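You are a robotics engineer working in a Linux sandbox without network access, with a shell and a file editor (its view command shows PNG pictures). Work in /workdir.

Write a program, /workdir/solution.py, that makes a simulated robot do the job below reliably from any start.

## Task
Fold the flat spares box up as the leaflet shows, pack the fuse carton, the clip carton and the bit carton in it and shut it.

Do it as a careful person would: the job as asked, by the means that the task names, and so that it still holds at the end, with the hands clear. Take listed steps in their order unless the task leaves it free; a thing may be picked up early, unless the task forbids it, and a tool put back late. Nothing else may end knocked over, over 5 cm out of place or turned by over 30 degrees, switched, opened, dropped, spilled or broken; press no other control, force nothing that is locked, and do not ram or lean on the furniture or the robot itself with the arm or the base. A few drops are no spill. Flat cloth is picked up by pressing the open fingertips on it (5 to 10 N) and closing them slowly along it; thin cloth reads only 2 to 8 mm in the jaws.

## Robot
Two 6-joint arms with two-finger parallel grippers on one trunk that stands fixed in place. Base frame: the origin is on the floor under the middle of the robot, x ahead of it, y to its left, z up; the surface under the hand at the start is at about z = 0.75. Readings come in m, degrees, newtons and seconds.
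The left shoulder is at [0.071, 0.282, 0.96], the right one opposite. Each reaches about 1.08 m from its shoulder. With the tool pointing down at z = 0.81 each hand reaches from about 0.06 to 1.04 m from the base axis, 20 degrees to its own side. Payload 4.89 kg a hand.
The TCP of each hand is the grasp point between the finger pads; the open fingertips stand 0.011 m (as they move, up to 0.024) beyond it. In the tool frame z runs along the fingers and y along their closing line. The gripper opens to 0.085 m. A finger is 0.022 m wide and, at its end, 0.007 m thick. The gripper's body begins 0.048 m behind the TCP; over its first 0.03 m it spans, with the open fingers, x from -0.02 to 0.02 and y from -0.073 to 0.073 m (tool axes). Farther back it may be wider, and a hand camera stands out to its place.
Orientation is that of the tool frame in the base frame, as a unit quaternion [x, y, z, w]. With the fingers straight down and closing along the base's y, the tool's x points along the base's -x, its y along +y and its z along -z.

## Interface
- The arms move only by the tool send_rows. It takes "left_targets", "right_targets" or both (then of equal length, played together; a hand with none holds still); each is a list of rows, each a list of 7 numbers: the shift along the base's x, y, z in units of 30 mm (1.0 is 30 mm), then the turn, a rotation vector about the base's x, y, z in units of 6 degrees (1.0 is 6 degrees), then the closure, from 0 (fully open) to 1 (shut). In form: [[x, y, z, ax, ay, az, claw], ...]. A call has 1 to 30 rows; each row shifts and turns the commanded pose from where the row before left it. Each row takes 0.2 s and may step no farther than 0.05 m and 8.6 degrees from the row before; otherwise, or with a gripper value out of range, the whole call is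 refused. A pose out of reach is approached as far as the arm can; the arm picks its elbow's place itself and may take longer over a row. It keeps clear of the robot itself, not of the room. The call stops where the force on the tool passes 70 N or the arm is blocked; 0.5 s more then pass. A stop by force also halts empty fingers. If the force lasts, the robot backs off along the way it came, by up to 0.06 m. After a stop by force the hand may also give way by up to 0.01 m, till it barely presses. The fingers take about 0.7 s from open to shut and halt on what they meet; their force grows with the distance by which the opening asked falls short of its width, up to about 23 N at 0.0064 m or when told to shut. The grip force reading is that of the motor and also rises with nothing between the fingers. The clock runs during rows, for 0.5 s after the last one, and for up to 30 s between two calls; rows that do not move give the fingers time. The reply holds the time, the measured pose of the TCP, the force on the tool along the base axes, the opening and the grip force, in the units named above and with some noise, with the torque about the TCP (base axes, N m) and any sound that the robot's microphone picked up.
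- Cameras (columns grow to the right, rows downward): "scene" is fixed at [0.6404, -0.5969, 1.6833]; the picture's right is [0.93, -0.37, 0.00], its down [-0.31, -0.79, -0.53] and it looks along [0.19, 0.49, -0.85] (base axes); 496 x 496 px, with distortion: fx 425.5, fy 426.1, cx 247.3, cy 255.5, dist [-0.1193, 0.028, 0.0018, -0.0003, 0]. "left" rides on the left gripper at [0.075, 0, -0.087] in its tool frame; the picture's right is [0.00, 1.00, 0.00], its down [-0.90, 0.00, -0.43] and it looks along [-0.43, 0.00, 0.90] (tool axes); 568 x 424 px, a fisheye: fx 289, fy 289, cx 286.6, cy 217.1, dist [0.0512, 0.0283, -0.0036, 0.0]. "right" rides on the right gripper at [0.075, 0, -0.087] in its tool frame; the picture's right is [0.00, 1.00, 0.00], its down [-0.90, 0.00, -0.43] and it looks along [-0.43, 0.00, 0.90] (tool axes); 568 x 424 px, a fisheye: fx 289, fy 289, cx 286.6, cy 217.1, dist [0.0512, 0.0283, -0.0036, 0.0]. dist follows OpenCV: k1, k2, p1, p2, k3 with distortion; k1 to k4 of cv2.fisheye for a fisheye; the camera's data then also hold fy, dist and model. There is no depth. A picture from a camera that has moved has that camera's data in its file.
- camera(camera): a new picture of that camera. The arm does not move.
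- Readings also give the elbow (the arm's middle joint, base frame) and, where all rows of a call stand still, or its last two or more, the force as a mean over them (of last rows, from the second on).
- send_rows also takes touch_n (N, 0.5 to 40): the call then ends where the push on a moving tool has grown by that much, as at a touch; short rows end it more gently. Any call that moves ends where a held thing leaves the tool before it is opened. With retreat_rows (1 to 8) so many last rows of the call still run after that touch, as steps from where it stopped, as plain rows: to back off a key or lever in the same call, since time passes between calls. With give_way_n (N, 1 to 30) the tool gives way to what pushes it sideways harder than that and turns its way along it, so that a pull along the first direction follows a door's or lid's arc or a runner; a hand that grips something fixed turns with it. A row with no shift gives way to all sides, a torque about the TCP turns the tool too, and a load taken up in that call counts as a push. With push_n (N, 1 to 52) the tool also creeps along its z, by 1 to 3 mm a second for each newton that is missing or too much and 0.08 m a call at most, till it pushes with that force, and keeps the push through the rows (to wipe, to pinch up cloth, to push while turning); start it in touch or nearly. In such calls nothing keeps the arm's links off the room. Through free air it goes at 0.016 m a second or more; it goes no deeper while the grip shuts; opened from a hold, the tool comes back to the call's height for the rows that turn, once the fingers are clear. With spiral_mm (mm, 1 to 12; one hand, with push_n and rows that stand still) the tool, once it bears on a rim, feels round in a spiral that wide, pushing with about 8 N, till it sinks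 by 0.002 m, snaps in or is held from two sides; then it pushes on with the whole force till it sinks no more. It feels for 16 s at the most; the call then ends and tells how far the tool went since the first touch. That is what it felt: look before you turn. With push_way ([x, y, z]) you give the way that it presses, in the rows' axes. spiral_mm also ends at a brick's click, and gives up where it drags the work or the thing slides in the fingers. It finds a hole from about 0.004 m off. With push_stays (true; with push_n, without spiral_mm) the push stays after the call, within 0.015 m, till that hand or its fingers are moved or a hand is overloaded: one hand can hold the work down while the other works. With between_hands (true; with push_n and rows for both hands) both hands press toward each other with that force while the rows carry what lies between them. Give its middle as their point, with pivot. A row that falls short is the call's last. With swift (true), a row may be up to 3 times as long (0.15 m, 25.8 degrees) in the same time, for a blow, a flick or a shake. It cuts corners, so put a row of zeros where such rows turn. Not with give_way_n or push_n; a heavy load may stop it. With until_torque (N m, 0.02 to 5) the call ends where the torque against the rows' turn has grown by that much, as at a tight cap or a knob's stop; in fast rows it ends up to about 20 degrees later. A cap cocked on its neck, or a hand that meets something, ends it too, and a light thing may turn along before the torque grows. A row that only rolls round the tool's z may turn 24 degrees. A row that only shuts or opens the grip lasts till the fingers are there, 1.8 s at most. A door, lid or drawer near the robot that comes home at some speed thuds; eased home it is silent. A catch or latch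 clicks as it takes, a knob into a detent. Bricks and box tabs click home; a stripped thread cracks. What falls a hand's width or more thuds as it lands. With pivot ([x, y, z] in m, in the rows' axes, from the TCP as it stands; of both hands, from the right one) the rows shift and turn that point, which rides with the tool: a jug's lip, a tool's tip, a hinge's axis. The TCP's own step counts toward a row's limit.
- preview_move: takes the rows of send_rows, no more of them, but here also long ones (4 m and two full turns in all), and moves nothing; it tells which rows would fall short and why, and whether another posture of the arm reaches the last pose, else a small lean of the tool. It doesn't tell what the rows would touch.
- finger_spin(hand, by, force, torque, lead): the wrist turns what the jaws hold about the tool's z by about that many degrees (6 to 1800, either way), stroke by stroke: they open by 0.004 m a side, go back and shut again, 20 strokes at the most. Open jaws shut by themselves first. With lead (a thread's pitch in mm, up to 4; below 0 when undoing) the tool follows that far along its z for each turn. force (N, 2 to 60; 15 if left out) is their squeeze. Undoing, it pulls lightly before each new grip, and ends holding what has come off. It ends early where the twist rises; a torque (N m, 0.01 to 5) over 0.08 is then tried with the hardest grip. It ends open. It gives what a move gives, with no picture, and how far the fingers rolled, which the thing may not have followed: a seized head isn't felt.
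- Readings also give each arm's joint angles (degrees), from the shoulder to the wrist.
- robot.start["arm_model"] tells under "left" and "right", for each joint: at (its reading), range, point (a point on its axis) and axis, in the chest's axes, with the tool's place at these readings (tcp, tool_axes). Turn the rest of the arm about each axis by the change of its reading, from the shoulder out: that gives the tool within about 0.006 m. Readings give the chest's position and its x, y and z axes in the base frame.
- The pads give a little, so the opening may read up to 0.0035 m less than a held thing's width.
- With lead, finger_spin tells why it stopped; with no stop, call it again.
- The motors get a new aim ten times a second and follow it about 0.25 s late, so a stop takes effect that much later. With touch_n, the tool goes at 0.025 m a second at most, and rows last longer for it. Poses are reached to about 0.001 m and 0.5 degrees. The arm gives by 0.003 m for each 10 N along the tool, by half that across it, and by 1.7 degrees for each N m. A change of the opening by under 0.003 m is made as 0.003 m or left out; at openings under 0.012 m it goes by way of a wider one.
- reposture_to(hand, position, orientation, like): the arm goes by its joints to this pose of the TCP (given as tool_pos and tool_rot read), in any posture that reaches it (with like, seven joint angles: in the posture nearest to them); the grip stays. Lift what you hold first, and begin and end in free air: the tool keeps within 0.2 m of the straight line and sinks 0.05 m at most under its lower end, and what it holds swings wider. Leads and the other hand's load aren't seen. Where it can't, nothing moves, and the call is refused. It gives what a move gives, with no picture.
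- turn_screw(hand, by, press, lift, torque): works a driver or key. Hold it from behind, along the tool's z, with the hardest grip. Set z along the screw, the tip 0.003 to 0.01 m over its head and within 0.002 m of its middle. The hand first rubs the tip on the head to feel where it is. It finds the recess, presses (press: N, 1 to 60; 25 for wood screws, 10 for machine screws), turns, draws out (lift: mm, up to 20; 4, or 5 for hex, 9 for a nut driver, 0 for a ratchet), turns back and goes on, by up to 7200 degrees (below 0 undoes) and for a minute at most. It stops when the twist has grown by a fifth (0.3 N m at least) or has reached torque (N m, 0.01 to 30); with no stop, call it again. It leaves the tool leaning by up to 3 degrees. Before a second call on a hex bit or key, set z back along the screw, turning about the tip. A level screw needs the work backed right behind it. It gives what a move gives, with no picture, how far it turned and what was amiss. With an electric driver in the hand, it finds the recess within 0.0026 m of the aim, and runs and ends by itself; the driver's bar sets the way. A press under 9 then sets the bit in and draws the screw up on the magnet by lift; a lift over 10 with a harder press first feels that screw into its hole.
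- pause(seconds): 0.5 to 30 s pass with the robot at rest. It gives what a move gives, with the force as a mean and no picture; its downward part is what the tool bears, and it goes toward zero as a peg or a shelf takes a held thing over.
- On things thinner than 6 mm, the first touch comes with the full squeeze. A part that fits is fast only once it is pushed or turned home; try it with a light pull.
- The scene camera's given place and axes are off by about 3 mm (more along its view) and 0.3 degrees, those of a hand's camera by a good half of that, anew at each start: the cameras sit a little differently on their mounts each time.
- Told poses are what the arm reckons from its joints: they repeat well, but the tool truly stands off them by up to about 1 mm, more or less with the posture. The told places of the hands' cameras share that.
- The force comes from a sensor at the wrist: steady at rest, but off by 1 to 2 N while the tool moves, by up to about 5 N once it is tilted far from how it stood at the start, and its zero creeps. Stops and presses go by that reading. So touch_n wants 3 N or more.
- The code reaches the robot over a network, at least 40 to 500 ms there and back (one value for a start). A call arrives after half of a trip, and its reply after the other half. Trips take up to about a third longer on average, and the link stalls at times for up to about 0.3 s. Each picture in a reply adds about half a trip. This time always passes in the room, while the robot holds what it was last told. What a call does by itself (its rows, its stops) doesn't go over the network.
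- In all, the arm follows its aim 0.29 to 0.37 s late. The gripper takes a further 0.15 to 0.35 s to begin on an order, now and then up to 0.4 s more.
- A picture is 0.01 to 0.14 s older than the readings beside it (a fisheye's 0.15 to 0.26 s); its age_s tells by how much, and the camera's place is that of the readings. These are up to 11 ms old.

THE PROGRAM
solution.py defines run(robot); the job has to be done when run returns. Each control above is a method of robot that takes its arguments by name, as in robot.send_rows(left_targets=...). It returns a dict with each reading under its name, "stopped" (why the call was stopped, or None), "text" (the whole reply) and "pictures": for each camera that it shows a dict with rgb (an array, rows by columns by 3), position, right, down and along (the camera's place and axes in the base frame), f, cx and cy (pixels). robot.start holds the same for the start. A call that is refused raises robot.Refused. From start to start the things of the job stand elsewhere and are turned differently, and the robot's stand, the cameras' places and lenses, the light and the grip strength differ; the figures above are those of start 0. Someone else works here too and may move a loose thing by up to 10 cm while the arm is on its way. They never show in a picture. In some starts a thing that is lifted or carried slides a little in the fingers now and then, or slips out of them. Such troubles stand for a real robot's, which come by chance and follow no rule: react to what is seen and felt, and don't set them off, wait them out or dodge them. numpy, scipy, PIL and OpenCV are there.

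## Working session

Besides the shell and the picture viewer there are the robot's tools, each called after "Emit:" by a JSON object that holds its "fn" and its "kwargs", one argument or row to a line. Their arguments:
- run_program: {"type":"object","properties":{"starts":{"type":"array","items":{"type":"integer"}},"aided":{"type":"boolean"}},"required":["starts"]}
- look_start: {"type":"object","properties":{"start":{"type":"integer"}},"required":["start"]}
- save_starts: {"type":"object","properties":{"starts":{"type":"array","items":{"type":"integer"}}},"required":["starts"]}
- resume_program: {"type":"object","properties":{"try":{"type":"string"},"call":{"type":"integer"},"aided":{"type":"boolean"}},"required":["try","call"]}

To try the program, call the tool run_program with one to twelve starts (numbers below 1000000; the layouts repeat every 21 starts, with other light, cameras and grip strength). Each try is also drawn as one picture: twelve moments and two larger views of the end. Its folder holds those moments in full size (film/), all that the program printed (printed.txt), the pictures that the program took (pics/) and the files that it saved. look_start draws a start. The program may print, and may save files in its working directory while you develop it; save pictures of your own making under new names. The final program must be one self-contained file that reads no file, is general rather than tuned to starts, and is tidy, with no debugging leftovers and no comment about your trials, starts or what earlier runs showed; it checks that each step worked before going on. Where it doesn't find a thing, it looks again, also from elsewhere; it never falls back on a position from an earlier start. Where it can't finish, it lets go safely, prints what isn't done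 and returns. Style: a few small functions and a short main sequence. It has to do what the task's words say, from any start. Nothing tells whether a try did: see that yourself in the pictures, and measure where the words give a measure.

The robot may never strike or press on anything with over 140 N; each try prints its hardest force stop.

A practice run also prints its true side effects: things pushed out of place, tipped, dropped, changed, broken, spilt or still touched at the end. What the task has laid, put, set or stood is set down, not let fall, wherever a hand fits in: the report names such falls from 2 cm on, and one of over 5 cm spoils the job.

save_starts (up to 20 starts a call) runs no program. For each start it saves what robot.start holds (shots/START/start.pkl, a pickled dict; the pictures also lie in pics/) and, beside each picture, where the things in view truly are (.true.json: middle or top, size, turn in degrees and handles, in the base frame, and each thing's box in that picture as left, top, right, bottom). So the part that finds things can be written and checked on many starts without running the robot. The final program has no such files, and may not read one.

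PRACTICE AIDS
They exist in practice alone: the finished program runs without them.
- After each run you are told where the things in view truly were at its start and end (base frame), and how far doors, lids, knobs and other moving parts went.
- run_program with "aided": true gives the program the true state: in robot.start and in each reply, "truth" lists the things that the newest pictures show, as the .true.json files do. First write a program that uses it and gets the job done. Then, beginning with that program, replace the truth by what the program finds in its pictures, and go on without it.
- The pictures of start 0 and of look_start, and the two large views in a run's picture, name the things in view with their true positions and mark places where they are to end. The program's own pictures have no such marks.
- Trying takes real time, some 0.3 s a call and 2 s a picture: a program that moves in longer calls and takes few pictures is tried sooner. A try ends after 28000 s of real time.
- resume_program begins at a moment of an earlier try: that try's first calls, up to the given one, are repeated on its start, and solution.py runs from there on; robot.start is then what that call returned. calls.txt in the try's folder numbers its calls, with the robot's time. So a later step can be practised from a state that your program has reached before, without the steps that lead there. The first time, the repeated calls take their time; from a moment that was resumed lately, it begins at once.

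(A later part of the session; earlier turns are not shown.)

Emit:
{"fn": "run_program", "kwargs": {
  "starts": [0,3,5,6,11,14,15,19],
  "aided": true
}}

```text
start 0: the program ran to its end; ended at 210 s after 76 calls; force stops 0; side effects: none; picture: runs/033_start0/film.png
truly, at the start (base frame, m): flat spares box middle [0.644, -0.203, 0.751], turned -26.0 degrees; fuse carton middle [0.633, 0.207, 0.769], turned -74.0 degrees; flat spares box inside top [0.644, -0.201, 0.753], turned -26.0 degrees; clip carton middle [0.71, 0.235, 0.769], turned -70.0 degrees; bit carton middle [0.787, 0.264, 0.768], turned -66.0 degrees; spares board middle [0.71, 0.235, 0.754], turned -70.0 degrees; flat spares box left front ear middle [0.494, -0.255, 0.751], turned to -0.0 degrees (shut 90.0, open 0.0); flat spares box left side middle [0.544, -0.154, 0.751], turned to 0.0 degrees (shut 90.0, open 0.0); flat spares box front wall middle [0.594, -0.303, 0.751], turned to -0.0 degrees (shut 90.0, open 0.0); steel parts dish middle [0.68, 0.54, 0.762], turned -90.0 degrees; flat spares box wall top middle [0.582, -0.328, 0.751], turned to -0.0 degrees (shut 90.0, open 0.0); flat spares box inner wall middle [0.57, -0.352, 0.751], turned to -0.0 degrees (shut 90.0, open 0.0); flat spares box left back ear middle [0.593, -0.055, 0.751], turned to 0.0 degrees (shut 90.0, open 0.0); flat spares box back wall middle [0.693, -0.103, 0.751], turned to -0.0 degrees (shut 90.0, open 0.0); flat spares box right front ear middle [0.693, -0.353, 0.751], turned to -0.0 degrees (shut 90.0, open 0.0); flat spares box right side middle [0.743, -0.252, 0.751], turned to 0.0 degrees (shut 90.0, open 0.0)
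truly, at the end (base frame, m): flat spares box middle [0.531, -0.079, 0.751], turned -89.0 degrees; fuse carton middle [0.633, 0.207, 0.769], turned -74.0 degrees; flat spares box inside top [0.532, -0.079, 0.753], turned -89.0 degrees; clip carton middle [0.71, 0.235, 0.769], turned -70.0 degrees; bit carton middle [0.787, 0.264, 0.768], turned -66.0 degrees; flat spares box left back ear middle [0.613, -0.018, 0.776], turned to 89.8 degrees (shut 90.0, open 0.0); flat spares box left side middle [0.529, 0.008, 0.776], turned to 90.2 degrees (shut 90.0, open 0.0); flat spares box back wall middle [0.642, -0.077, 0.752], turned to 0.0 degrees (shut 90.0, open 0.0); flat spares box left front ear middle [0.446, -0.023, 0.776], turned to 89.6 degrees (shut 90.0, open 0.0); flat spares box wall top middle [0.447, -0.08, 0.801], turned to 81.0 degrees (shut 90.0, open 0.0); flat spares box right back ear middle [0.614, -0.136, 0.776], turned to 91.2 degrees (shut 90.0, open 0.0); flat spares box inner wall middle [0.451, -0.08, 0.777], turned to 98.1 degrees (shut 90.0, open 0.0); flat spares box front wall middle [0.444, -0.08, 0.776], turned to 89.5 degrees (shut 90.0, open 0.0); flat spares box right side middle [0.532, -0.165, 0.776], turned to 90.2 degrees (shut 90.0, open 0.0); flat spares box left lid wing middle [0.749, 0.026, 0.752], turned to 0.1 degrees (shut 90.0, open 0.0); flat spares box lid middle [0.748, -0.075, 0.752], turned to -0.0 degrees (shut 90.0, open 0.0)
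truly, parts that move: flat spares box left front ear turns from 90 (shut) to 0 (open) degrees: -0 at the start, -63.3 to 138.9 on the way, 89.6 at the end; flat spares box left side turns from 90 (shut) to 0 (open) degrees: 0 at the start, 0 to 156.2 on the way, 90.2 at the end; flat spares box front wall turns from 90 (shut) to 0 (open) degrees: -0 at the start, -1.3 to 91.1 on the way, 89.5 at the end; flat spares box wall top turns from 90 (shut) to 0 (open) degrees: -0 at the start, -0 to 98.5 on the way, 81 at the end; flat spares box inner wall turns from 90 (shut) to 0 (open) degrees: -0 at the start, -0 to 104.1 on the way, 98.1 at the end; flat spares box left back ear turns from 90 (shut) to 0 (open) degrees: 0 at the start, -63.2 to 157.3 on the way, 89.8 at the end; flat spares box back wall turns from 90 (shut) to 0 (open) degrees: -0 at the start, -1.6 to 0.1 on the way, 0 at the end; flat spares box right front ear turns from 90 (shut) to 0 (open) degrees: -0 at the start, -68.5 to 136.5 on the way, 89.6 at the end
off [4. 2. 1.]
FAILED a pose is out of reach
 75 fail    l[ 52.6 168.3 230.3]g0 f[ 0.9 -0.1  0.3] r[ 48.   73.5 115.9]g24 f[-0.4 -0.2 -0.7] box(2,-0,0,h0,t0) L=90 R=90 lf=90 rf=90 lb=90 rb=91 F=90 T=81 I=98

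start 3: the program ran to its end; ended at 246 s after 75 calls; force stops 0; side effects: spares box is still touched; spares box front is still touched; picture: runs/033_start3/film.png
truly, at the start (base frame, m): flat spares box middle [0.793, -0.038, 0.751], turned 145.0 degrees; fuse carton middle [0.639, 0.306, 0.769], turned -113.0 degrees; flat spares box inside top [0.792, -0.039, 0.753], turned 145.0 degrees; clip carton middle [0.716, 0.279, 0.769], turned -109.0 degrees; bit carton middle [0.794, 0.252, 0.768], turned -105.0 degrees; spares board middle [0.716, 0.279, 0.754], turned -109.0 degrees; flat spares box right lid wing middle [0.583, -0.159, 0.751], turned to 0.0 degrees (shut 90.0, open 0.0); flat spares box right back ear middle [0.638, -0.064, 0.751], turned to 0.0 degrees (shut 90.0, open 0.0); steel parts dish middle [0.73, 0.59, 0.762], turned -90.0 degrees; flat spares box lid middle [0.667, -0.215, 0.751], turned to 0.0 degrees (shut 90.0, open 0.0); flat spares box lid flap middle [0.609, -0.298, 0.751], turned to -0.0 degrees (shut 90.0, open 0.0); flat spares box back wall middle [0.728, -0.128, 0.751], turned to 0.0 degrees (shut 90.0, open 0.0); flat spares box right front ear middle [0.767, 0.118, 0.751], turned to -0.0 degrees (shut 90.0, open 0.0); flat spares box right side middle [0.702, 0.027, 0.751], turned to -0.0 degrees (shut 90.0, open 0.0); flat spares box left lid wing middle [0.748, -0.276, 0.751], turned to 0.0 degrees (shut 90.0, open 0.0); screw practice block middle [0.92, 0.6, 0.767], turned -90.0 degrees
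truly, at the end (base frame, m): flat spares box middle [0.58, -0.082, 0.751], turned -90.0 degrees; fuse carton middle [0.639, 0.306, 0.769], turned -113.0 degrees; flat spares box inside top [0.582, -0.082, 0.753], turned -90.0 degrees; clip carton middle [0.716, 0.279, 0.769], turned -109.0 degrees; bit carton middle [0.794, 0.252, 0.768], turned -105.0 degrees; flat spares box left front ear middle [0.497, -0.025, 0.776], turned to 89.6 degrees (shut 90.0, open 0.0); flat spares box inner wall middle [0.5, -0.082, 0.779], turned to 108.8 degrees (shut 90.0, open 0.0); flat spares box front wall middle [0.493, -0.082, 0.776], turned to 89.8 degrees (shut 90.0, open 0.0); flat spares box wall top middle [0.497, -0.082, 0.802], turned to 69.6 degrees (shut 90.0, open 0.0); flat spares box right back ear middle [0.662, -0.14, 0.776], turned to 91.7 degrees (shut 90.0, open 0.0); flat spares box right side middle [0.58, -0.168, 0.776], turned to 90.6 degrees (shut 90.0, open 0.0); flat spares box back wall middle [0.691, -0.082, 0.752], turned to 0.1 degrees (shut 90.0, open 0.0); flat spares box right front ear middle [0.497, -0.139, 0.776], turned to 89.6 degrees (shut 90.0, open 0.0); flat spares box left side middle [0.58, 0.005, 0.776], turned to 90.6 degrees (shut 90.0, open 0.0); flat spares box left back ear middle [0.662, -0.023, 0.776], turned to 92.5 degrees (shut 90.0, open 0.0); flat spares box lid middle [0.797, -0.082, 0.752], turned to -0.1 degrees (shut 90.0, open 0.0)
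truly, parts that move: flat spares box right lid wing turns from 90 (shut) to 0 (open) degrees: 0 at the start, 0 to 0 on the way, 0 at the end; flat spares box right back ear turns from 90 (shut) to 0 (open) degrees: 0 at the start, -71.5 to 159.6 on the way, 91.7 at the end; flat spares box lid turns from 90 (shut) to 0 (open) degrees: 0 at the start, -0.5 to 0.1 on the way, -0.1 at the end; flat spares box lid flap turns from 90 (shut) to 0 (open) degrees: -0 at the start, -0 to -0 on the way, 0 at the end; flat spares box back wall turns from 90 (shut) to 0 (open) degrees: 0 at the start, -1.4 to 0.1 on the way, 0.1 at the end; flat spares box right front ear turns from 90 (shut) to 0 (open) degrees: -0 at the start, -71.6 to 137.9 on the way, 89.6 at the end; flat spares box right side turns from 90 (shut) to 0 (open) degrees: -0 at the start, -0 to 158.7 on the way, 90.6 at the end; flat spares box left lid wing turns from 90 (shut) to 0 (open) degrees: 0 at the start, 0 to 0.1 on the way, 0.1 at the end
off [135.  25. -76.]
off [ 5. -1. -1.]
FAILED stopped in row 4 (left hand): the held thing left the tool; the commanded pose is now the measured one
 74 fail    l[-81.8  37.2  13.7]g10 f[-0.5  0.1  0. ] r[ 26.5 -23.4   7. ]g0 f[-0.1  0.1  3.7] box(1,0,0,h0,t0) L=91 R=91 lf=90 rf=90 lb=92 rb=92 F=90 T=70 I=109

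start 5: the program ran to its end; ended at 195 s after 61 calls; force stops 0; side effects: spares box is still touched; spares box inner is still touched; picture: runs/033_start5/film.png
truly, at the start (base frame, m): flat spares box middle [0.839, -0.285, 0.751], turned 16.0 degrees; fuse carton middle [0.757, 0.316, 0.769], turned 172.0 degrees; flat spares box inside top [0.838, -0.283, 0.753], turned 16.0 degrees; clip carton middle [0.752, 0.234, 0.769], turned 176.0 degrees; bit carton middle [0.747, 0.152, 0.768], turned -180.0 degrees; spares board middle [0.752, 0.234, 0.754], turned 176.0 degrees; flat spares box left back ear middle [0.702, -0.208, 0.751], turned to 0.0 degrees (shut 90.0, open 0.0); flat spares box left side middle [0.732, -0.315, 0.751], turned to 0.0 degrees (shut 90.0, open 0.0); flat spares box left lid wing middle [0.682, -0.099, 0.751], turned to 0.0 degrees (shut 90.0, open 0.0); steel parts dish middle [0.78, 0.54, 0.762], turned -90.0 degrees; flat spares box back wall middle [0.809, -0.177, 0.751], turned to -0.0 degrees (shut 90.0, open 0.0); flat spares box left front ear middle [0.762, -0.423, 0.751], turned to -0.0 degrees (shut 90.0, open 0.0); flat spares box lid middle [0.78, -0.075, 0.751], turned to -0.0 degrees (shut 90.0, open 0.0); flat spares box lid flap middle [0.753, 0.022, 0.751], turned to 0.0 degrees (shut 90.0, open 0.0); flat spares box front wall middle [0.869, -0.392, 0.751], turned to -0.0 degrees (shut 90.0, open 0.0); flat spares box wall top middle [0.876, -0.419, 0.751], turned to -0.0 degrees (shut 90.0, open 0.0)
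truly, at the end (base frame, m): flat spares box middle [0.63, -0.081, 0.751], turned -89.0 degrees; fuse carton middle [0.757, 0.316, 0.769], turned 172.0 degrees; flat spares box inside top [0.632, -0.081, 0.753], turned -89.0 degrees; clip carton middle [0.752, 0.234, 0.769], turned 176.0 degrees; bit carton middle [0.747, 0.152, 0.768], turned -180.0 degrees; flat spares box left front ear middle [0.546, -0.026, 0.776], turned to 89.8 degrees (shut 90.0, open 0.0); flat spares box inner wall middle [0.564, -0.082, 0.779], turned to 50.1 degrees (shut 90.0, open 0.0); flat spares box wall top middle [0.548, -0.083, 0.8], turned to 97.4 degrees (shut 90.0, open 0.0); flat spares box front wall middle [0.544, -0.083, 0.776], turned to 90.3 degrees (shut 90.0, open 0.0); flat spares box right side middle [0.633, -0.167, 0.776], turned to 90.4 degrees (shut 90.0, open 0.0); flat spares box right back ear middle [0.714, -0.137, 0.776], turned to 92.8 degrees (shut 90.0, open 0.0); flat spares box left side middle [0.628, 0.006, 0.776], turned to 90.4 degrees (shut 90.0, open 0.0); flat spares box right front ear middle [0.549, -0.14, 0.776], turned to 89.8 degrees (shut 90.0, open 0.0); flat spares box back wall middle [0.742, -0.078, 0.752], turned to 0.0 degrees (shut 90.0, open 0.0); flat spares box left back ear middle [0.712, -0.02, 0.776], turned to 91.1 degrees (shut 90.0, open 0.0); flat spares box lid middle [0.848, -0.075, 0.752], turned to -0.0 degrees (shut 90.0, open 0.0)
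truly, parts that move: flat spares box left back ear turns from 90 (shut) to 0 (open) degrees: 0 at the start, -68.2 to 158.5 on the way, 91.1 at the end; flat spares box left side turns from 90 (shut) to 0 (open) degrees: 0 at the start, 0 to 157.7 on the way, 90.4 at the end; flat spares box left lid wing turns from 90 (shut) to 0 (open) degrees: 0 at the start, 0 to 0.1 on the way, 0.1 at the end; flat spares box back wall turns from 90 (shut) to 0 (open) degrees: -0 at the start, -1.5 to 0.1 on the way, 0 at the end; flat spares box left front ear turns from 90 (shut) to 0 (open) degrees: -0 at the start, -68.2 to 136.5 on the way, 89.8 at the end; flat spares box lid turns from 90 (shut) to 0 (open) degrees: -0 at the start, -0.5 to 0.1 on the way, -0 at the end; flat spares box lid flap turns from 90 (shut) to 0 (open) degrees: 0 at the start, 0 to 0 on the way, 0 at the end; flat spares box front wall turns from 90 (shut) to 0 (open) degrees: -0 at the start, -1.3 to 91.3 on the way, 90.3 at the end
off [3. 0. 1.]
FAILED stopped in row 5 (left hand): the held thing left the tool; the commanded pose is now the measured one
 60 fail    l[-70.1  35.2  14.1]g32 f[ 2.2 -1.   2.6] r[ 25.9 -26.9   6.1]g0 f[-0.9 -0.1  2.3] box(2,-0,0,h-1,t0) L=90 R=90 lf=90 rf=90 lb=91 rb=93 F=90 T=97 I=50

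start 6: the program ran to its end; ended at 213 s after 72 calls; force stops 0; side effects: spares box is still touched; spares box inner is still touched; picture: runs/033_start6/film.png
truly, at the start (base frame, m): flat spares box middle [0.76, -0.192, 0.751], turned 27.0 degrees; fuse carton middle [0.78, 0.204, 0.769], turned -4.0 degrees; flat spares box inside top [0.759, -0.191, 0.753], turned 27.0 degrees; clip carton middle [0.78, 0.286, 0.769], turned 0.0 degrees; bit carton middle [0.779, 0.368, 0.768], turned 4.0 degrees; flat spares box left back ear middle [0.611, -0.144, 0.751], turned to 0.0 degrees (shut 90.0, open 0.0); flat spares box left side middle [0.661, -0.243, 0.751], turned to 0.0 degrees (shut 90.0, open 0.0); flat spares box back wall middle [0.709, -0.093, 0.751], turned to -0.0 degrees (shut 90.0, open 0.0); flat spares box left lid wing middle [0.57, -0.042, 0.751], turned to 0.0 degrees (shut 90.0, open 0.0); flat spares box left front ear middle [0.713, -0.343, 0.751], turned to -0.0 degrees (shut 90.0, open 0.0); flat spares box lid middle [0.661, 0.001, 0.751], turned to -0.0 degrees (shut 90.0, open 0.0); flat spares box front wall middle [0.811, -0.291, 0.751], turned to -0.0 degrees (shut 90.0, open 0.0); flat spares box right back ear middle [0.808, -0.043, 0.751], turned to 0.0 degrees (shut 90.0, open 0.0); flat spares box right side middle [0.859, -0.141, 0.751], turned to 0.0 degrees (shut 90.0, open 0.0); flat spares box wall top middle [0.824, -0.316, 0.751], turned to -0.0 degrees (shut 90.0, open 0.0); flat spares box inner wall middle [0.836, -0.34, 0.751], turned to 0.0 degrees (shut 90.0, open 0.0)
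truly, at the end (base frame, m): flat spares box middle [0.63, -0.076, 0.751], turned -90.0 degrees; fuse carton middle [0.78, 0.204, 0.769], turned -4.0 degrees; flat spares box inside top [0.632, -0.076, 0.753], turned -90.0 degrees; clip carton middle [0.78, 0.286, 0.769], turned 0.0 degrees; bit carton middle [0.779, 0.368, 0.768], turned 4.0 degrees; flat spares box left front ear middle [0.547, -0.019, 0.776], turned to 89.6 degrees (shut 90.0, open 0.0); flat spares box inner wall middle [0.558, -0.076, 0.778], turned to 68.5 degrees (shut 90.0, open 0.0); flat spares box front wall middle [0.543, -0.076, 0.776], turned to 88.8 degrees (shut 90.0, open 0.0); flat spares box wall top middle [0.546, -0.076, 0.8], turned to 92.3 degrees (shut 90.0, open 0.0); flat spares box right back ear middle [0.712, -0.135, 0.776], turned to 93.2 degrees (shut 90.0, open 0.0); flat spares box right side middle [0.63, -0.163, 0.776], turned to 90.5 degrees (shut 90.0, open 0.0); flat spares box right front ear middle [0.547, -0.133, 0.776], turned to 89.6 degrees (shut 90.0, open 0.0); flat spares box left side middle [0.63, 0.01, 0.776], turned to 90.5 degrees (shut 90.0, open 0.0); flat spares box back wall middle [0.741, -0.076, 0.751], turned to -0.0 degrees (shut 90.0, open 0.0); flat spares box left back ear middle [0.713, -0.018, 0.776], turned to 89.9 degrees (shut 90.0, open 0.0); flat spares box lid middle [0.847, -0.076, 0.752], turned to -0.0 degrees (shut 90.0, open 0.0)
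truly, parts that move: flat spares box left back ear turns from 90 (shut) to 0 (open) degrees: 0 at the start, -71.2 to 157.5 on the way, 89.9 at the end; flat spares box left side turns from 90 (shut) to 0 (open) degrees: 0 at the start, 0 to 158.6 on the way, 90.5 at the end; flat spares box back wall turns from 90 (shut) to 0 (open) degrees: -0 at the start, -1.5 to 0.1 on the way, -0 at the end; flat spares box left lid wing turns from 90 (shut) to 0 (open) degrees: 0 at the start, 0 to 0.1 on the way, 0.1 at the end; flat spares box left front ear turns from 90 (shut) to 0 (open) degrees: -0 at the start, -71.2 to 136.2 on the way, 89.6 at the end; flat spares box lid turns from 90 (shut) to 0 (open) degrees: -0 at the start, -0.5 to 0.1 on the way, -0 at the end; flat spares box front wall turns from 90 (shut) to 0 (open) degrees: -0 at the start, -1.4 to 91.3 on the way, 88.8 at the end; flat spares box right back ear turns from 90 (shut) to 0 (open) degrees: 0 at the start, -65.8 to 163.1 on the way, 93.2 at the end
off [-7. 15.  5.]
off [-1.  5. -1.]
FAILED stopped in row 4 (left hand): the held thing left the tool; the commanded pose is now the measured one
 71 fail    l[-75.1  33.1   7.8]g24 f[ 1.7 -0.9 -0.6] r[ 25.8 -27.8   6.5]g0 f[-2.4  0.2  3.2] box(1,0,0,h0,t0) L=90 R=90 lf=90 rf=90 lb=90 rb=93 F=89 T=92 I=68

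start 11: the program ran to its end; ended at 199 s after 66 calls; force stops 0; side effects: spares box is still touched; spares box front is still touched; spares box inner is still touched; picture: runs/033_start11/film.png
truly, at the start (base frame, m): flat spares box middle [0.781, -0.181, 0.751], turned -11.0 degrees; fuse carton middle [0.783, 0.231, 0.769], turned -66.0 degrees; flat spares box inside top [0.782, -0.179, 0.753], turned -11.0 degrees; clip carton middle [0.856, 0.27, 0.769], turned -62.0 degrees; bit carton middle [0.928, 0.308, 0.768], turned -58.0 degrees; flat spares box left front ear middle [0.651, -0.27, 0.751], turned to -0.0 degrees (shut 90.0, open 0.0); spares board middle [0.856, 0.27, 0.754], turned -62.0 degrees; flat spares box wall top middle [0.755, -0.317, 0.751], turned to -0.0 degrees (shut 90.0, open 0.0); flat spares box inner wall middle [0.75, -0.344, 0.751], turned to -0.0 degrees (shut 90.0, open 0.0); flat spares box front wall middle [0.76, -0.29, 0.751], turned to -0.0 degrees (shut 90.0, open 0.0); flat spares box left side middle [0.672, -0.16, 0.751], turned to 0.0 degrees (shut 90.0, open 0.0); steel parts dish middle [0.83, 0.59, 0.762], turned -90.0 degrees; flat spares box right front ear middle [0.869, -0.312, 0.751], turned to -0.0 degrees (shut 90.0, open 0.0); flat spares box lid flap middle [0.841, 0.132, 0.751], turned to 0.0 degrees (shut 90.0, open 0.0); flat spares box left lid wing middle [0.723, 0.055, 0.751], turned to 0.0 degrees (shut 90.0, open 0.0); flat spares box right side middle [0.89, -0.202, 0.751], turned to 0.0 degrees (shut 90.0, open 0.0)
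truly, at the end (base frame, m): flat spares box middle [0.678, -0.08, 0.751], turned -89.0 degrees; fuse carton middle [0.783, 0.231, 0.769], turned -66.0 degrees; flat spares box inside top [0.68, -0.08, 0.753], turned -89.0 degrees; clip carton middle [0.856, 0.27, 0.769], turned -62.0 degrees; bit carton middle [0.928, 0.308, 0.768], turned -58.0 degrees; flat spares box left front ear middle [0.594, -0.024, 0.776], turned to 89.6 degrees (shut 90.0, open 0.0); flat spares box inner wall middle [0.598, -0.081, 0.778], turned to 101.9 degrees (shut 90.0, open 0.0); flat spares box front wall middle [0.592, -0.081, 0.776], turned to 89.7 degrees (shut 90.0, open 0.0); flat spares box wall top middle [0.595, -0.081, 0.801], turned to 78.2 degrees (shut 90.0, open 0.0); flat spares box right side middle [0.68, -0.166, 0.776], turned to 90.4 degrees (shut 90.0, open 0.0); flat spares box right back ear middle [0.762, -0.137, 0.776], turned to 91.1 degrees (shut 90.0, open 0.0); flat spares box right front ear middle [0.596, -0.138, 0.776], turned to 89.6 degrees (shut 90.0, open 0.0); flat spares box back wall middle [0.79, -0.078, 0.752], turned to 0.0 degrees (shut 90.0, open 0.0); flat spares box left side middle [0.677, 0.007, 0.776], turned to 90.4 degrees (shut 90.0, open 0.0); flat spares box left back ear middle [0.76, -0.02, 0.776], turned to 91.0 degrees (shut 90.0, open 0.0); flat spares box lid middle [0.896, -0.076, 0.752], turned to -0.0 degrees (shut 90.0, open 0.0)
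truly, parts that move: flat spares box left front ear turns from 90 (shut) to 0 (open) degrees: -0 at the start, -68 to 134 on the way, 89.6 at the end; flat spares box wall top turns from 90 (shut) to 0 (open) degrees: -0 at the start, -0 to 98.5 on the way, 78.2 at the end; flat spares box inner wall turns from 90 (shut) to 0 (open) degrees: -0 at the start, -0 to 102.2 on the way, 101.9 at the end; flat spares box front wall turns from 90 (shut) to 0 (open) degrees: -0 at the start, -1.3 to 90.9 on the way, 89.7 at the end; flat spares box left side turns from 90 (shut) to 0 (open) degrees: 0 at the start, 0 to 157.6 on the way, 90.4 at the end; flat spares box right front ear turns from 90 (shut) to 0 (open) degrees: -0 at the start, -68.5 to 136.7 on the way, 89.6 at the end; flat spares box lid flap turns from 90 (shut) to 0 (open) degrees: 0 at the start, 0 to 0 on the way, 0 at the end; flat spares box left lid wing turns from 90 (shut) to 0 (open) degrees: 0 at the start, 0 to 0.1 on the way, 0.1 at the end
off [3. 1. 1.]
FAILED stopped in row 4 (left hand): the held thing left the tool; the commanded pose is now the measured one
 65 fail    l[-82.1  32.6  12.6]g10 f[ 1.2 -0.7 -0.9] r[ 24.4 -25.7   7.3]g0 f[-2.1 -0.3  2.8] box(1,-0,0,h0,t0) L=90 R=90 lf=90 rf=90 lb=91 rb=91 F=90 T=78 I=102

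start 14: the program ran to its end; ended at 183 s after 61 calls; force stops 0; side effects: spares box is still touched; spares box inner is still touched; picture: runs/033_start14/film.png
truly, at the start (base frame, m): flat spares box middle [0.727, -0.243, 0.751], turned 19.0 degrees; fuse carton middle [0.607, 0.162, 0.769], turned -103.0 degrees; flat spares box inside top [0.727, -0.242, 0.753], turned 19.0 degrees; clip carton middle [0.688, 0.149, 0.769], turned -99.0 degrees; bit carton middle [0.769, 0.136, 0.768], turned -95.0 degrees; flat spares box left front ear middle [0.659, -0.386, 0.751], turned to -0.0 degrees (shut 90.0, open 0.0); flat spares box front wall middle [0.764, -0.348, 0.751], turned to -0.0 degrees (shut 90.0, open 0.0); flat spares box wall top middle [0.773, -0.375, 0.751], turned to -0.0 degrees (shut 90.0, open 0.0); flat spares box inner wall middle [0.782, -0.401, 0.751], turned to -0.0 degrees (shut 90.0, open 0.0); flat spares box left side middle [0.622, -0.279, 0.751], turned to 0.0 degrees (shut 90.0, open 0.0); flat spares box right front ear middle [0.869, -0.313, 0.751], turned to -0.0 degrees (shut 90.0, open 0.0); flat spares box right side middle [0.832, -0.207, 0.751], turned to 0.0 degrees (shut 90.0, open 0.0); flat spares box left back ear middle [0.586, -0.175, 0.751], turned to 0.0 degrees (shut 90.0, open 0.0); flat spares box back wall middle [0.691, -0.138, 0.751], turned to -0.0 degrees (shut 90.0, open 0.0); big cross-head screwdriver middle [0.795, -0.625, 0.76], turned -72.0 degrees; spares board middle [0.688, 0.149, 0.754], turned -99.0 degrees
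truly, at the end (base frame, m): flat spares box middle [0.54, -0.079, 0.751], turned -89.0 degrees; fuse carton middle [0.607, 0.162, 0.769], turned -103.0 degrees; flat spares box inside top [0.541, -0.079, 0.753], turned -89.0 degrees; clip carton middle [0.688, 0.149, 0.769], turned -99.0 degrees; bit carton middle [0.769, 0.136, 0.768], turned -95.0 degrees; flat spares box left front ear middle [0.455, -0.024, 0.776], turned to 89.6 degrees (shut 90.0, open 0.0); flat spares box inner wall middle [0.472, -0.081, 0.779], turned to 52.4 degrees (shut 90.0, open 0.0); flat spares box wall top middle [0.456, -0.081, 0.8], turned to 96.9 degrees (shut 90.0, open 0.0); flat spares box front wall middle [0.453, -0.081, 0.776], turned to 89.7 degrees (shut 90.0, open 0.0); flat spares box right side middle [0.542, -0.165, 0.776], turned to 90.5 degrees (shut 90.0, open 0.0); flat spares box right back ear middle [0.623, -0.136, 0.776], turned to 92.8 degrees (shut 90.0, open 0.0); flat spares box right front ear middle [0.458, -0.138, 0.776], turned to 89.6 degrees (shut 90.0, open 0.0); flat spares box left side middle [0.538, 0.007, 0.776], turned to 90.5 degrees (shut 90.0, open 0.0); flat spares box back wall middle [0.651, -0.076, 0.752], turned to 0.0 degrees (shut 90.0, open 0.0); flat spares box left back ear middle [0.621, -0.018, 0.776], turned to 90.9 degrees (shut 90.0, open 0.0); flat spares box lid middle [0.757, -0.074, 0.752], turned to -0.0 degrees (shut 90.0, open 0.0)
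truly, parts that move: flat spares box left front ear turns from 90 (shut) to 0 (open) degrees: -0 at the start, -71.1 to 135.9 on the way, 89.6 at the end; flat spares box front wall turns from 90 (shut) to 0 (open) degrees: -0 at the start, -1.4 to 91.3 on the way, 89.7 at the end; flat spares box wall top turns from 90 (shut) to 0 (open) degrees: -0 at the start, -0.1 to 98.6 on the way, 96.9 at the end; flat spares box inner wall turns from 90 (shut) to 0 (open) degrees: -0 at the start, -0 to 52.4 on the way, 52.4 at the end; flat spares box left side turns from 90 (shut) to 0 (open) degrees: 0 at the start, 0 to 158.4 on the way, 90.5 at the end; flat spares box right front ear turns from 90 (shut) to 0 (open) degrees: -0 at the start, -70.9 to 135.8 on the way, 89.6 at the end; flat spares box right side turns from 90 (shut) to 0 (open) degrees: 0 at the start, 0 to 158.5 on the way, 90.5 at the end; flat spares box left back ear turns from 90 (shut) to 0 (open) degrees: 0 at the start, -71 to 159.2 on the way, 90.9 at the end
off [2. 1. 1.]
FAILED stopped in row 6 (left hand): the held thing left the tool; the commanded pose is now the measured one
 60 fail    l[-71.4  34.2  13.1]g33 f[ 1.6 -0.9  2.3] r[ 25.  -25.9   6.4]g0 f[-0.1  0.5  2.6] box(3,1,0,h-1,t0) L=90 R=90 lf=90 rf=90 lb=91 rb=93 F=90 T=97 I=52

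start 15: the program ran to its end; ended at 237 s after 81 calls; force stops 0; side effects: spares box is still touched; picture: runs/033_start15/film.png
truly, at the start (base frame, m): flat spares box middle [0.837, -0.13, 0.751], turned 25.0 degrees; fuse carton middle [0.878, 0.335, 0.769], turned 101.0 degrees; flat spares box inside top [0.836, -0.128, 0.753], turned 25.0 degrees; clip carton middle [0.799, 0.314, 0.769], turned 105.0 degrees; bit carton middle [0.719, 0.292, 0.768], turned 109.0 degrees; flat spares box left back ear middle [0.689, -0.077, 0.751], turned to 0.0 degrees (shut 90.0, open 0.0); flat spares box left lid wing middle [0.651, 0.027, 0.751], turned to 0.0 degrees (shut 90.0, open 0.0); flat spares box left side middle [0.736, -0.177, 0.751], turned to 0.0 degrees (shut 90.0, open 0.0); flat spares box back wall middle [0.789, -0.029, 0.751], turned to -0.0 degrees (shut 90.0, open 0.0); flat spares box lid middle [0.744, 0.067, 0.751], turned to -0.0 degrees (shut 90.0, open 0.0); spares board middle [0.799, 0.314, 0.754], turned 105.0 degrees; flat spares box lid flap middle [0.701, 0.159, 0.751], turned to 0.0 degrees (shut 90.0, open 0.0); flat spares box left front ear middle [0.784, -0.279, 0.751], turned to -0.0 degrees (shut 90.0, open 0.0)
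truly, at the end (base frame, m): flat spares box middle [0.682, -0.078, 0.751], turned -90.0 degrees; fuse carton middle [0.878, 0.335, 0.769], turned 101.0 degrees; flat spares box inside top [0.684, -0.078, 0.753], turned -90.0 degrees; clip carton middle [0.799, 0.314, 0.769], turned 105.0 degrees; bit carton middle [0.719, 0.292, 0.768], turned 109.0 degrees; flat spares box right side middle [0.682, -0.164, 0.776], turned to 90.6 degrees (shut 90.0, open 0.0); flat spares box right back ear middle [0.765, -0.137, 0.776], turned to 89.7 degrees (shut 90.0, open 0.0); flat spares box inner wall middle [0.576, -0.077, 0.807], turned to 37.1 degrees (shut 90.0, open 0.0); flat spares box back wall middle [0.793, -0.078, 0.752], turned to 0.0 degrees (shut 90.0, open 0.0); flat spares box left back ear middle [0.766, -0.019, 0.776], turned to 88.0 degrees (shut 90.0, open 0.0); flat spares box wall top middle [0.558, -0.077, 0.787], turned to 57.3 degrees (shut 90.0, open 0.0); flat spares box left front ear middle [0.597, -0.02, 0.776], turned to 86.8 degrees (shut 90.0, open 0.0); flat spares box right front ear middle [0.597, -0.134, 0.776], turned to 87.1 degrees (shut 90.0, open 0.0); flat spares box front wall middle [0.576, -0.077, 0.767], turned to 40.3 degrees (shut 90.0, open 0.0); flat spares box left side middle [0.682, 0.009, 0.776], turned to 90.3 degrees (shut 90.0, open 0.0); flat spares box lid middle [0.899, -0.078, 0.752], turned to -0.0 degrees (shut 90.0, open 0.0)
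truly, parts that move: flat spares box left back ear turns from 90 (shut) to 0 (open) degrees: 0 at the start, -69.4 to 153.6 on the way, 88 at the end; flat spares box left lid wing turns from 90 (shut) to 0 (open) degrees: 0 at the start, 0 to 0.1 on the way, 0.1 at the end; flat spares box left side turns from 90 (shut) to 0 (open) degrees: 0 at the start, 0 to 158 on the way, 90.3 at the end; flat spares box back wall turns from 90 (shut) to 0 (open) degrees: -0 at the start, -1.1 to -0 on the way, 0 at the end; flat spares box lid turns from 90 (shut) to 0 (open) degrees: -0 at the start, -0.2 to 0.1 on the way, -0 at the end; flat spares box lid flap turns from 90 (shut) to 0 (open) degrees: 0 at the start, 0 to 0.1 on the way, 0.1 at the end; flat spares box left front ear turns from 90 (shut) to 0 (open) degrees: -0 at the start, -69.4 to 135.9 on the way, 86.8 at the end; flat spares box right front ear turns from 90 (shut) to 0 (open) degrees: -0 at the start, -69.9 to 139.8 on the way, 87.1 at the end
off [-3. 13.  4.]
off [ 1.  4. -1.]
FAILED stopped in row 2 (left hand): the held thing left the tool; the commanded pose is now the measured one
 80 fail    l[-82.2  30.9 107.5]g0 f[ 0.  -0.6 -0.1] r[ 26.9 -25.    7. ]g0 f[-2.8  1.4  2.5] box(2,0,0,h1,t0) L=90 R=91 lf=87 rf=87 lb=88 rb=90 F=40 T=57 I=37

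start 19: the program ran to its end; ended at 10 s after 6 calls; force stops 1, the hardest at 70 N; side effects: none; picture: runs/033_start19/film.png
truly, at the start (base frame, m): flat spares box middle [0.765, -0.051, 0.751], turned 143.0 degrees; fuse carton middle [0.682, 0.278, 0.769], turned -123.0 degrees; flat spares box inside top [0.764, -0.053, 0.753], turned 143.0 degrees; clip carton middle [0.754, 0.239, 0.769], turned -119.0 degrees; bit carton middle [0.826, 0.2, 0.768], turned -115.0 degrees; flat spares box right back ear middle [0.61, -0.074, 0.751], turned to 0.0 degrees (shut 90.0, open 0.0); flat spares box right lid wing middle [0.552, -0.168, 0.751], turned to 0.0 degrees (shut 90.0, open 0.0); spares board middle [0.754, 0.239, 0.754], turned -119.0 degrees; flat spares box back wall middle [0.699, -0.141, 0.751], turned to -0.0 degrees (shut 90.0, open 0.0); flat spares box lid middle [0.635, -0.226, 0.751], turned to -0.0 degrees (shut 90.0, open 0.0); flat spares box right side middle [0.676, 0.015, 0.751], turned to 0.0 degrees (shut 90.0, open 0.0); flat spares box lid flap middle [0.575, -0.307, 0.751], turned to 0.0 degrees (shut 90.0, open 0.0); flat spares box left back ear middle [0.788, -0.206, 0.751], turned to 0.0 degrees (shut 90.0, open 0.0); flat spares box left lid wing middle [0.715, -0.288, 0.751], turned to 0.0 degrees (shut 90.0, open 0.0); flat spares box right front ear middle [0.743, 0.105, 0.751], turned to -0.0 degrees (shut 90.0, open 0.0); flat spares box left side middle [0.854, -0.117, 0.751], turned to -0.0 degrees (shut 90.0, open 0.0)
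truly, at the end (base frame, m): flat spares box middle [0.765, -0.051, 0.751], turned 143.0 degrees; fuse carton middle [0.682, 0.278, 0.769], turned -123.0 degrees; flat spares box inside top [0.764, -0.053, 0.753], turned 143.0 degrees; clip carton middle [0.754, 0.239, 0.769], turned -119.0 degrees; bit carton middle [0.826, 0.2, 0.768], turned -115.0 degrees; flat spares box left back ear middle [0.788, -0.206, 0.751], turned to 0.0 degrees (shut 90.0, open 0.0); flat spares box right front ear middle [0.743, 0.105, 0.751], turned to -0.0 degrees (shut 90.0, open 0.0); flat spares box left lid wing middle [0.715, -0.288, 0.751], turned to 0.0 degrees (shut 90.0, open 0.0); flat spares box inner wall middle [0.864, 0.083, 0.751], turned to 0.0 degrees (shut 90.0, open 0.0); flat spares box wall top middle [0.848, 0.061, 0.751], turned to 0.0 degrees (shut 90.0, open 0.0); spares board middle [0.754, 0.239, 0.754], turned -119.0 degrees; flat spares box front wall middle [0.831, 0.038, 0.751], turned to -0.0 degrees (shut 90.0, open 0.0); flat spares box back wall middle [0.699, -0.141, 0.751], turned to -0.0 degrees (shut 90.0, open 0.0); flat spares box lid middle [0.635, -0.226, 0.751], turned to -0.0 degrees (shut 90.0, open 0.0); flat spares box left side middle [0.854, -0.117, 0.751], turned to -0.0 degrees (shut 90.0, open 0.0); flat spares box right side middle [0.676, 0.015, 0.751], turned to 0.0 degrees (shut 90.0, open 0.0)
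truly, parts that move: flat spares box right back ear turns from 90 (shut) to 0 (open) degrees: 0 at the start, 0 to 0 on the way, 0 at the end; flat spares box right lid wing turns from 90 (shut) to 0 (open) degrees: 0 at the start, 0 to 0 on the way, 0 at the end; flat spares box back wall turns from 90 (shut) to 0 (open) degrees: -0 at the start, -0 to -0 on the way, -0 at the end; flat spares box lid turns from 90 (shut) to 0 (open) degrees: -0 at the start, -0 to -0 on the way, -0 at the end; flat spares box right side turns from 90 (shut) to 0 (open) degrees: 0 at the start, 0 to 0 on the way, 0 at the end; flat spares box lid flap turns from 90 (shut) to 0 (open) degrees: 0 at the start, 0 to 0 on the way, 0 at the end; flat spares box left back ear turns from 90 (shut) to 0 (open) degrees: 0 at the start, 0 to 0 on the way, 0 at the end; flat spares box left lid wing turns from 90 (shut) to 0 (open) degrees: 0 at the start, 0 to 0 on the way, 0 at the end
FAILED stopped in row 6 (right hand): the force on the tool passed its limit at 70 N (the readings are from after the stop); the commanded pose is now the measured one
  5 fail    l[779.2 135.8   0.5]g0 f[ 0.1 -0.2  0.4] r[ 773.6 -246.6   -0.2]g0 f[0.8 0.4 0.7] box(765,-51,0,h-127,t0)
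```

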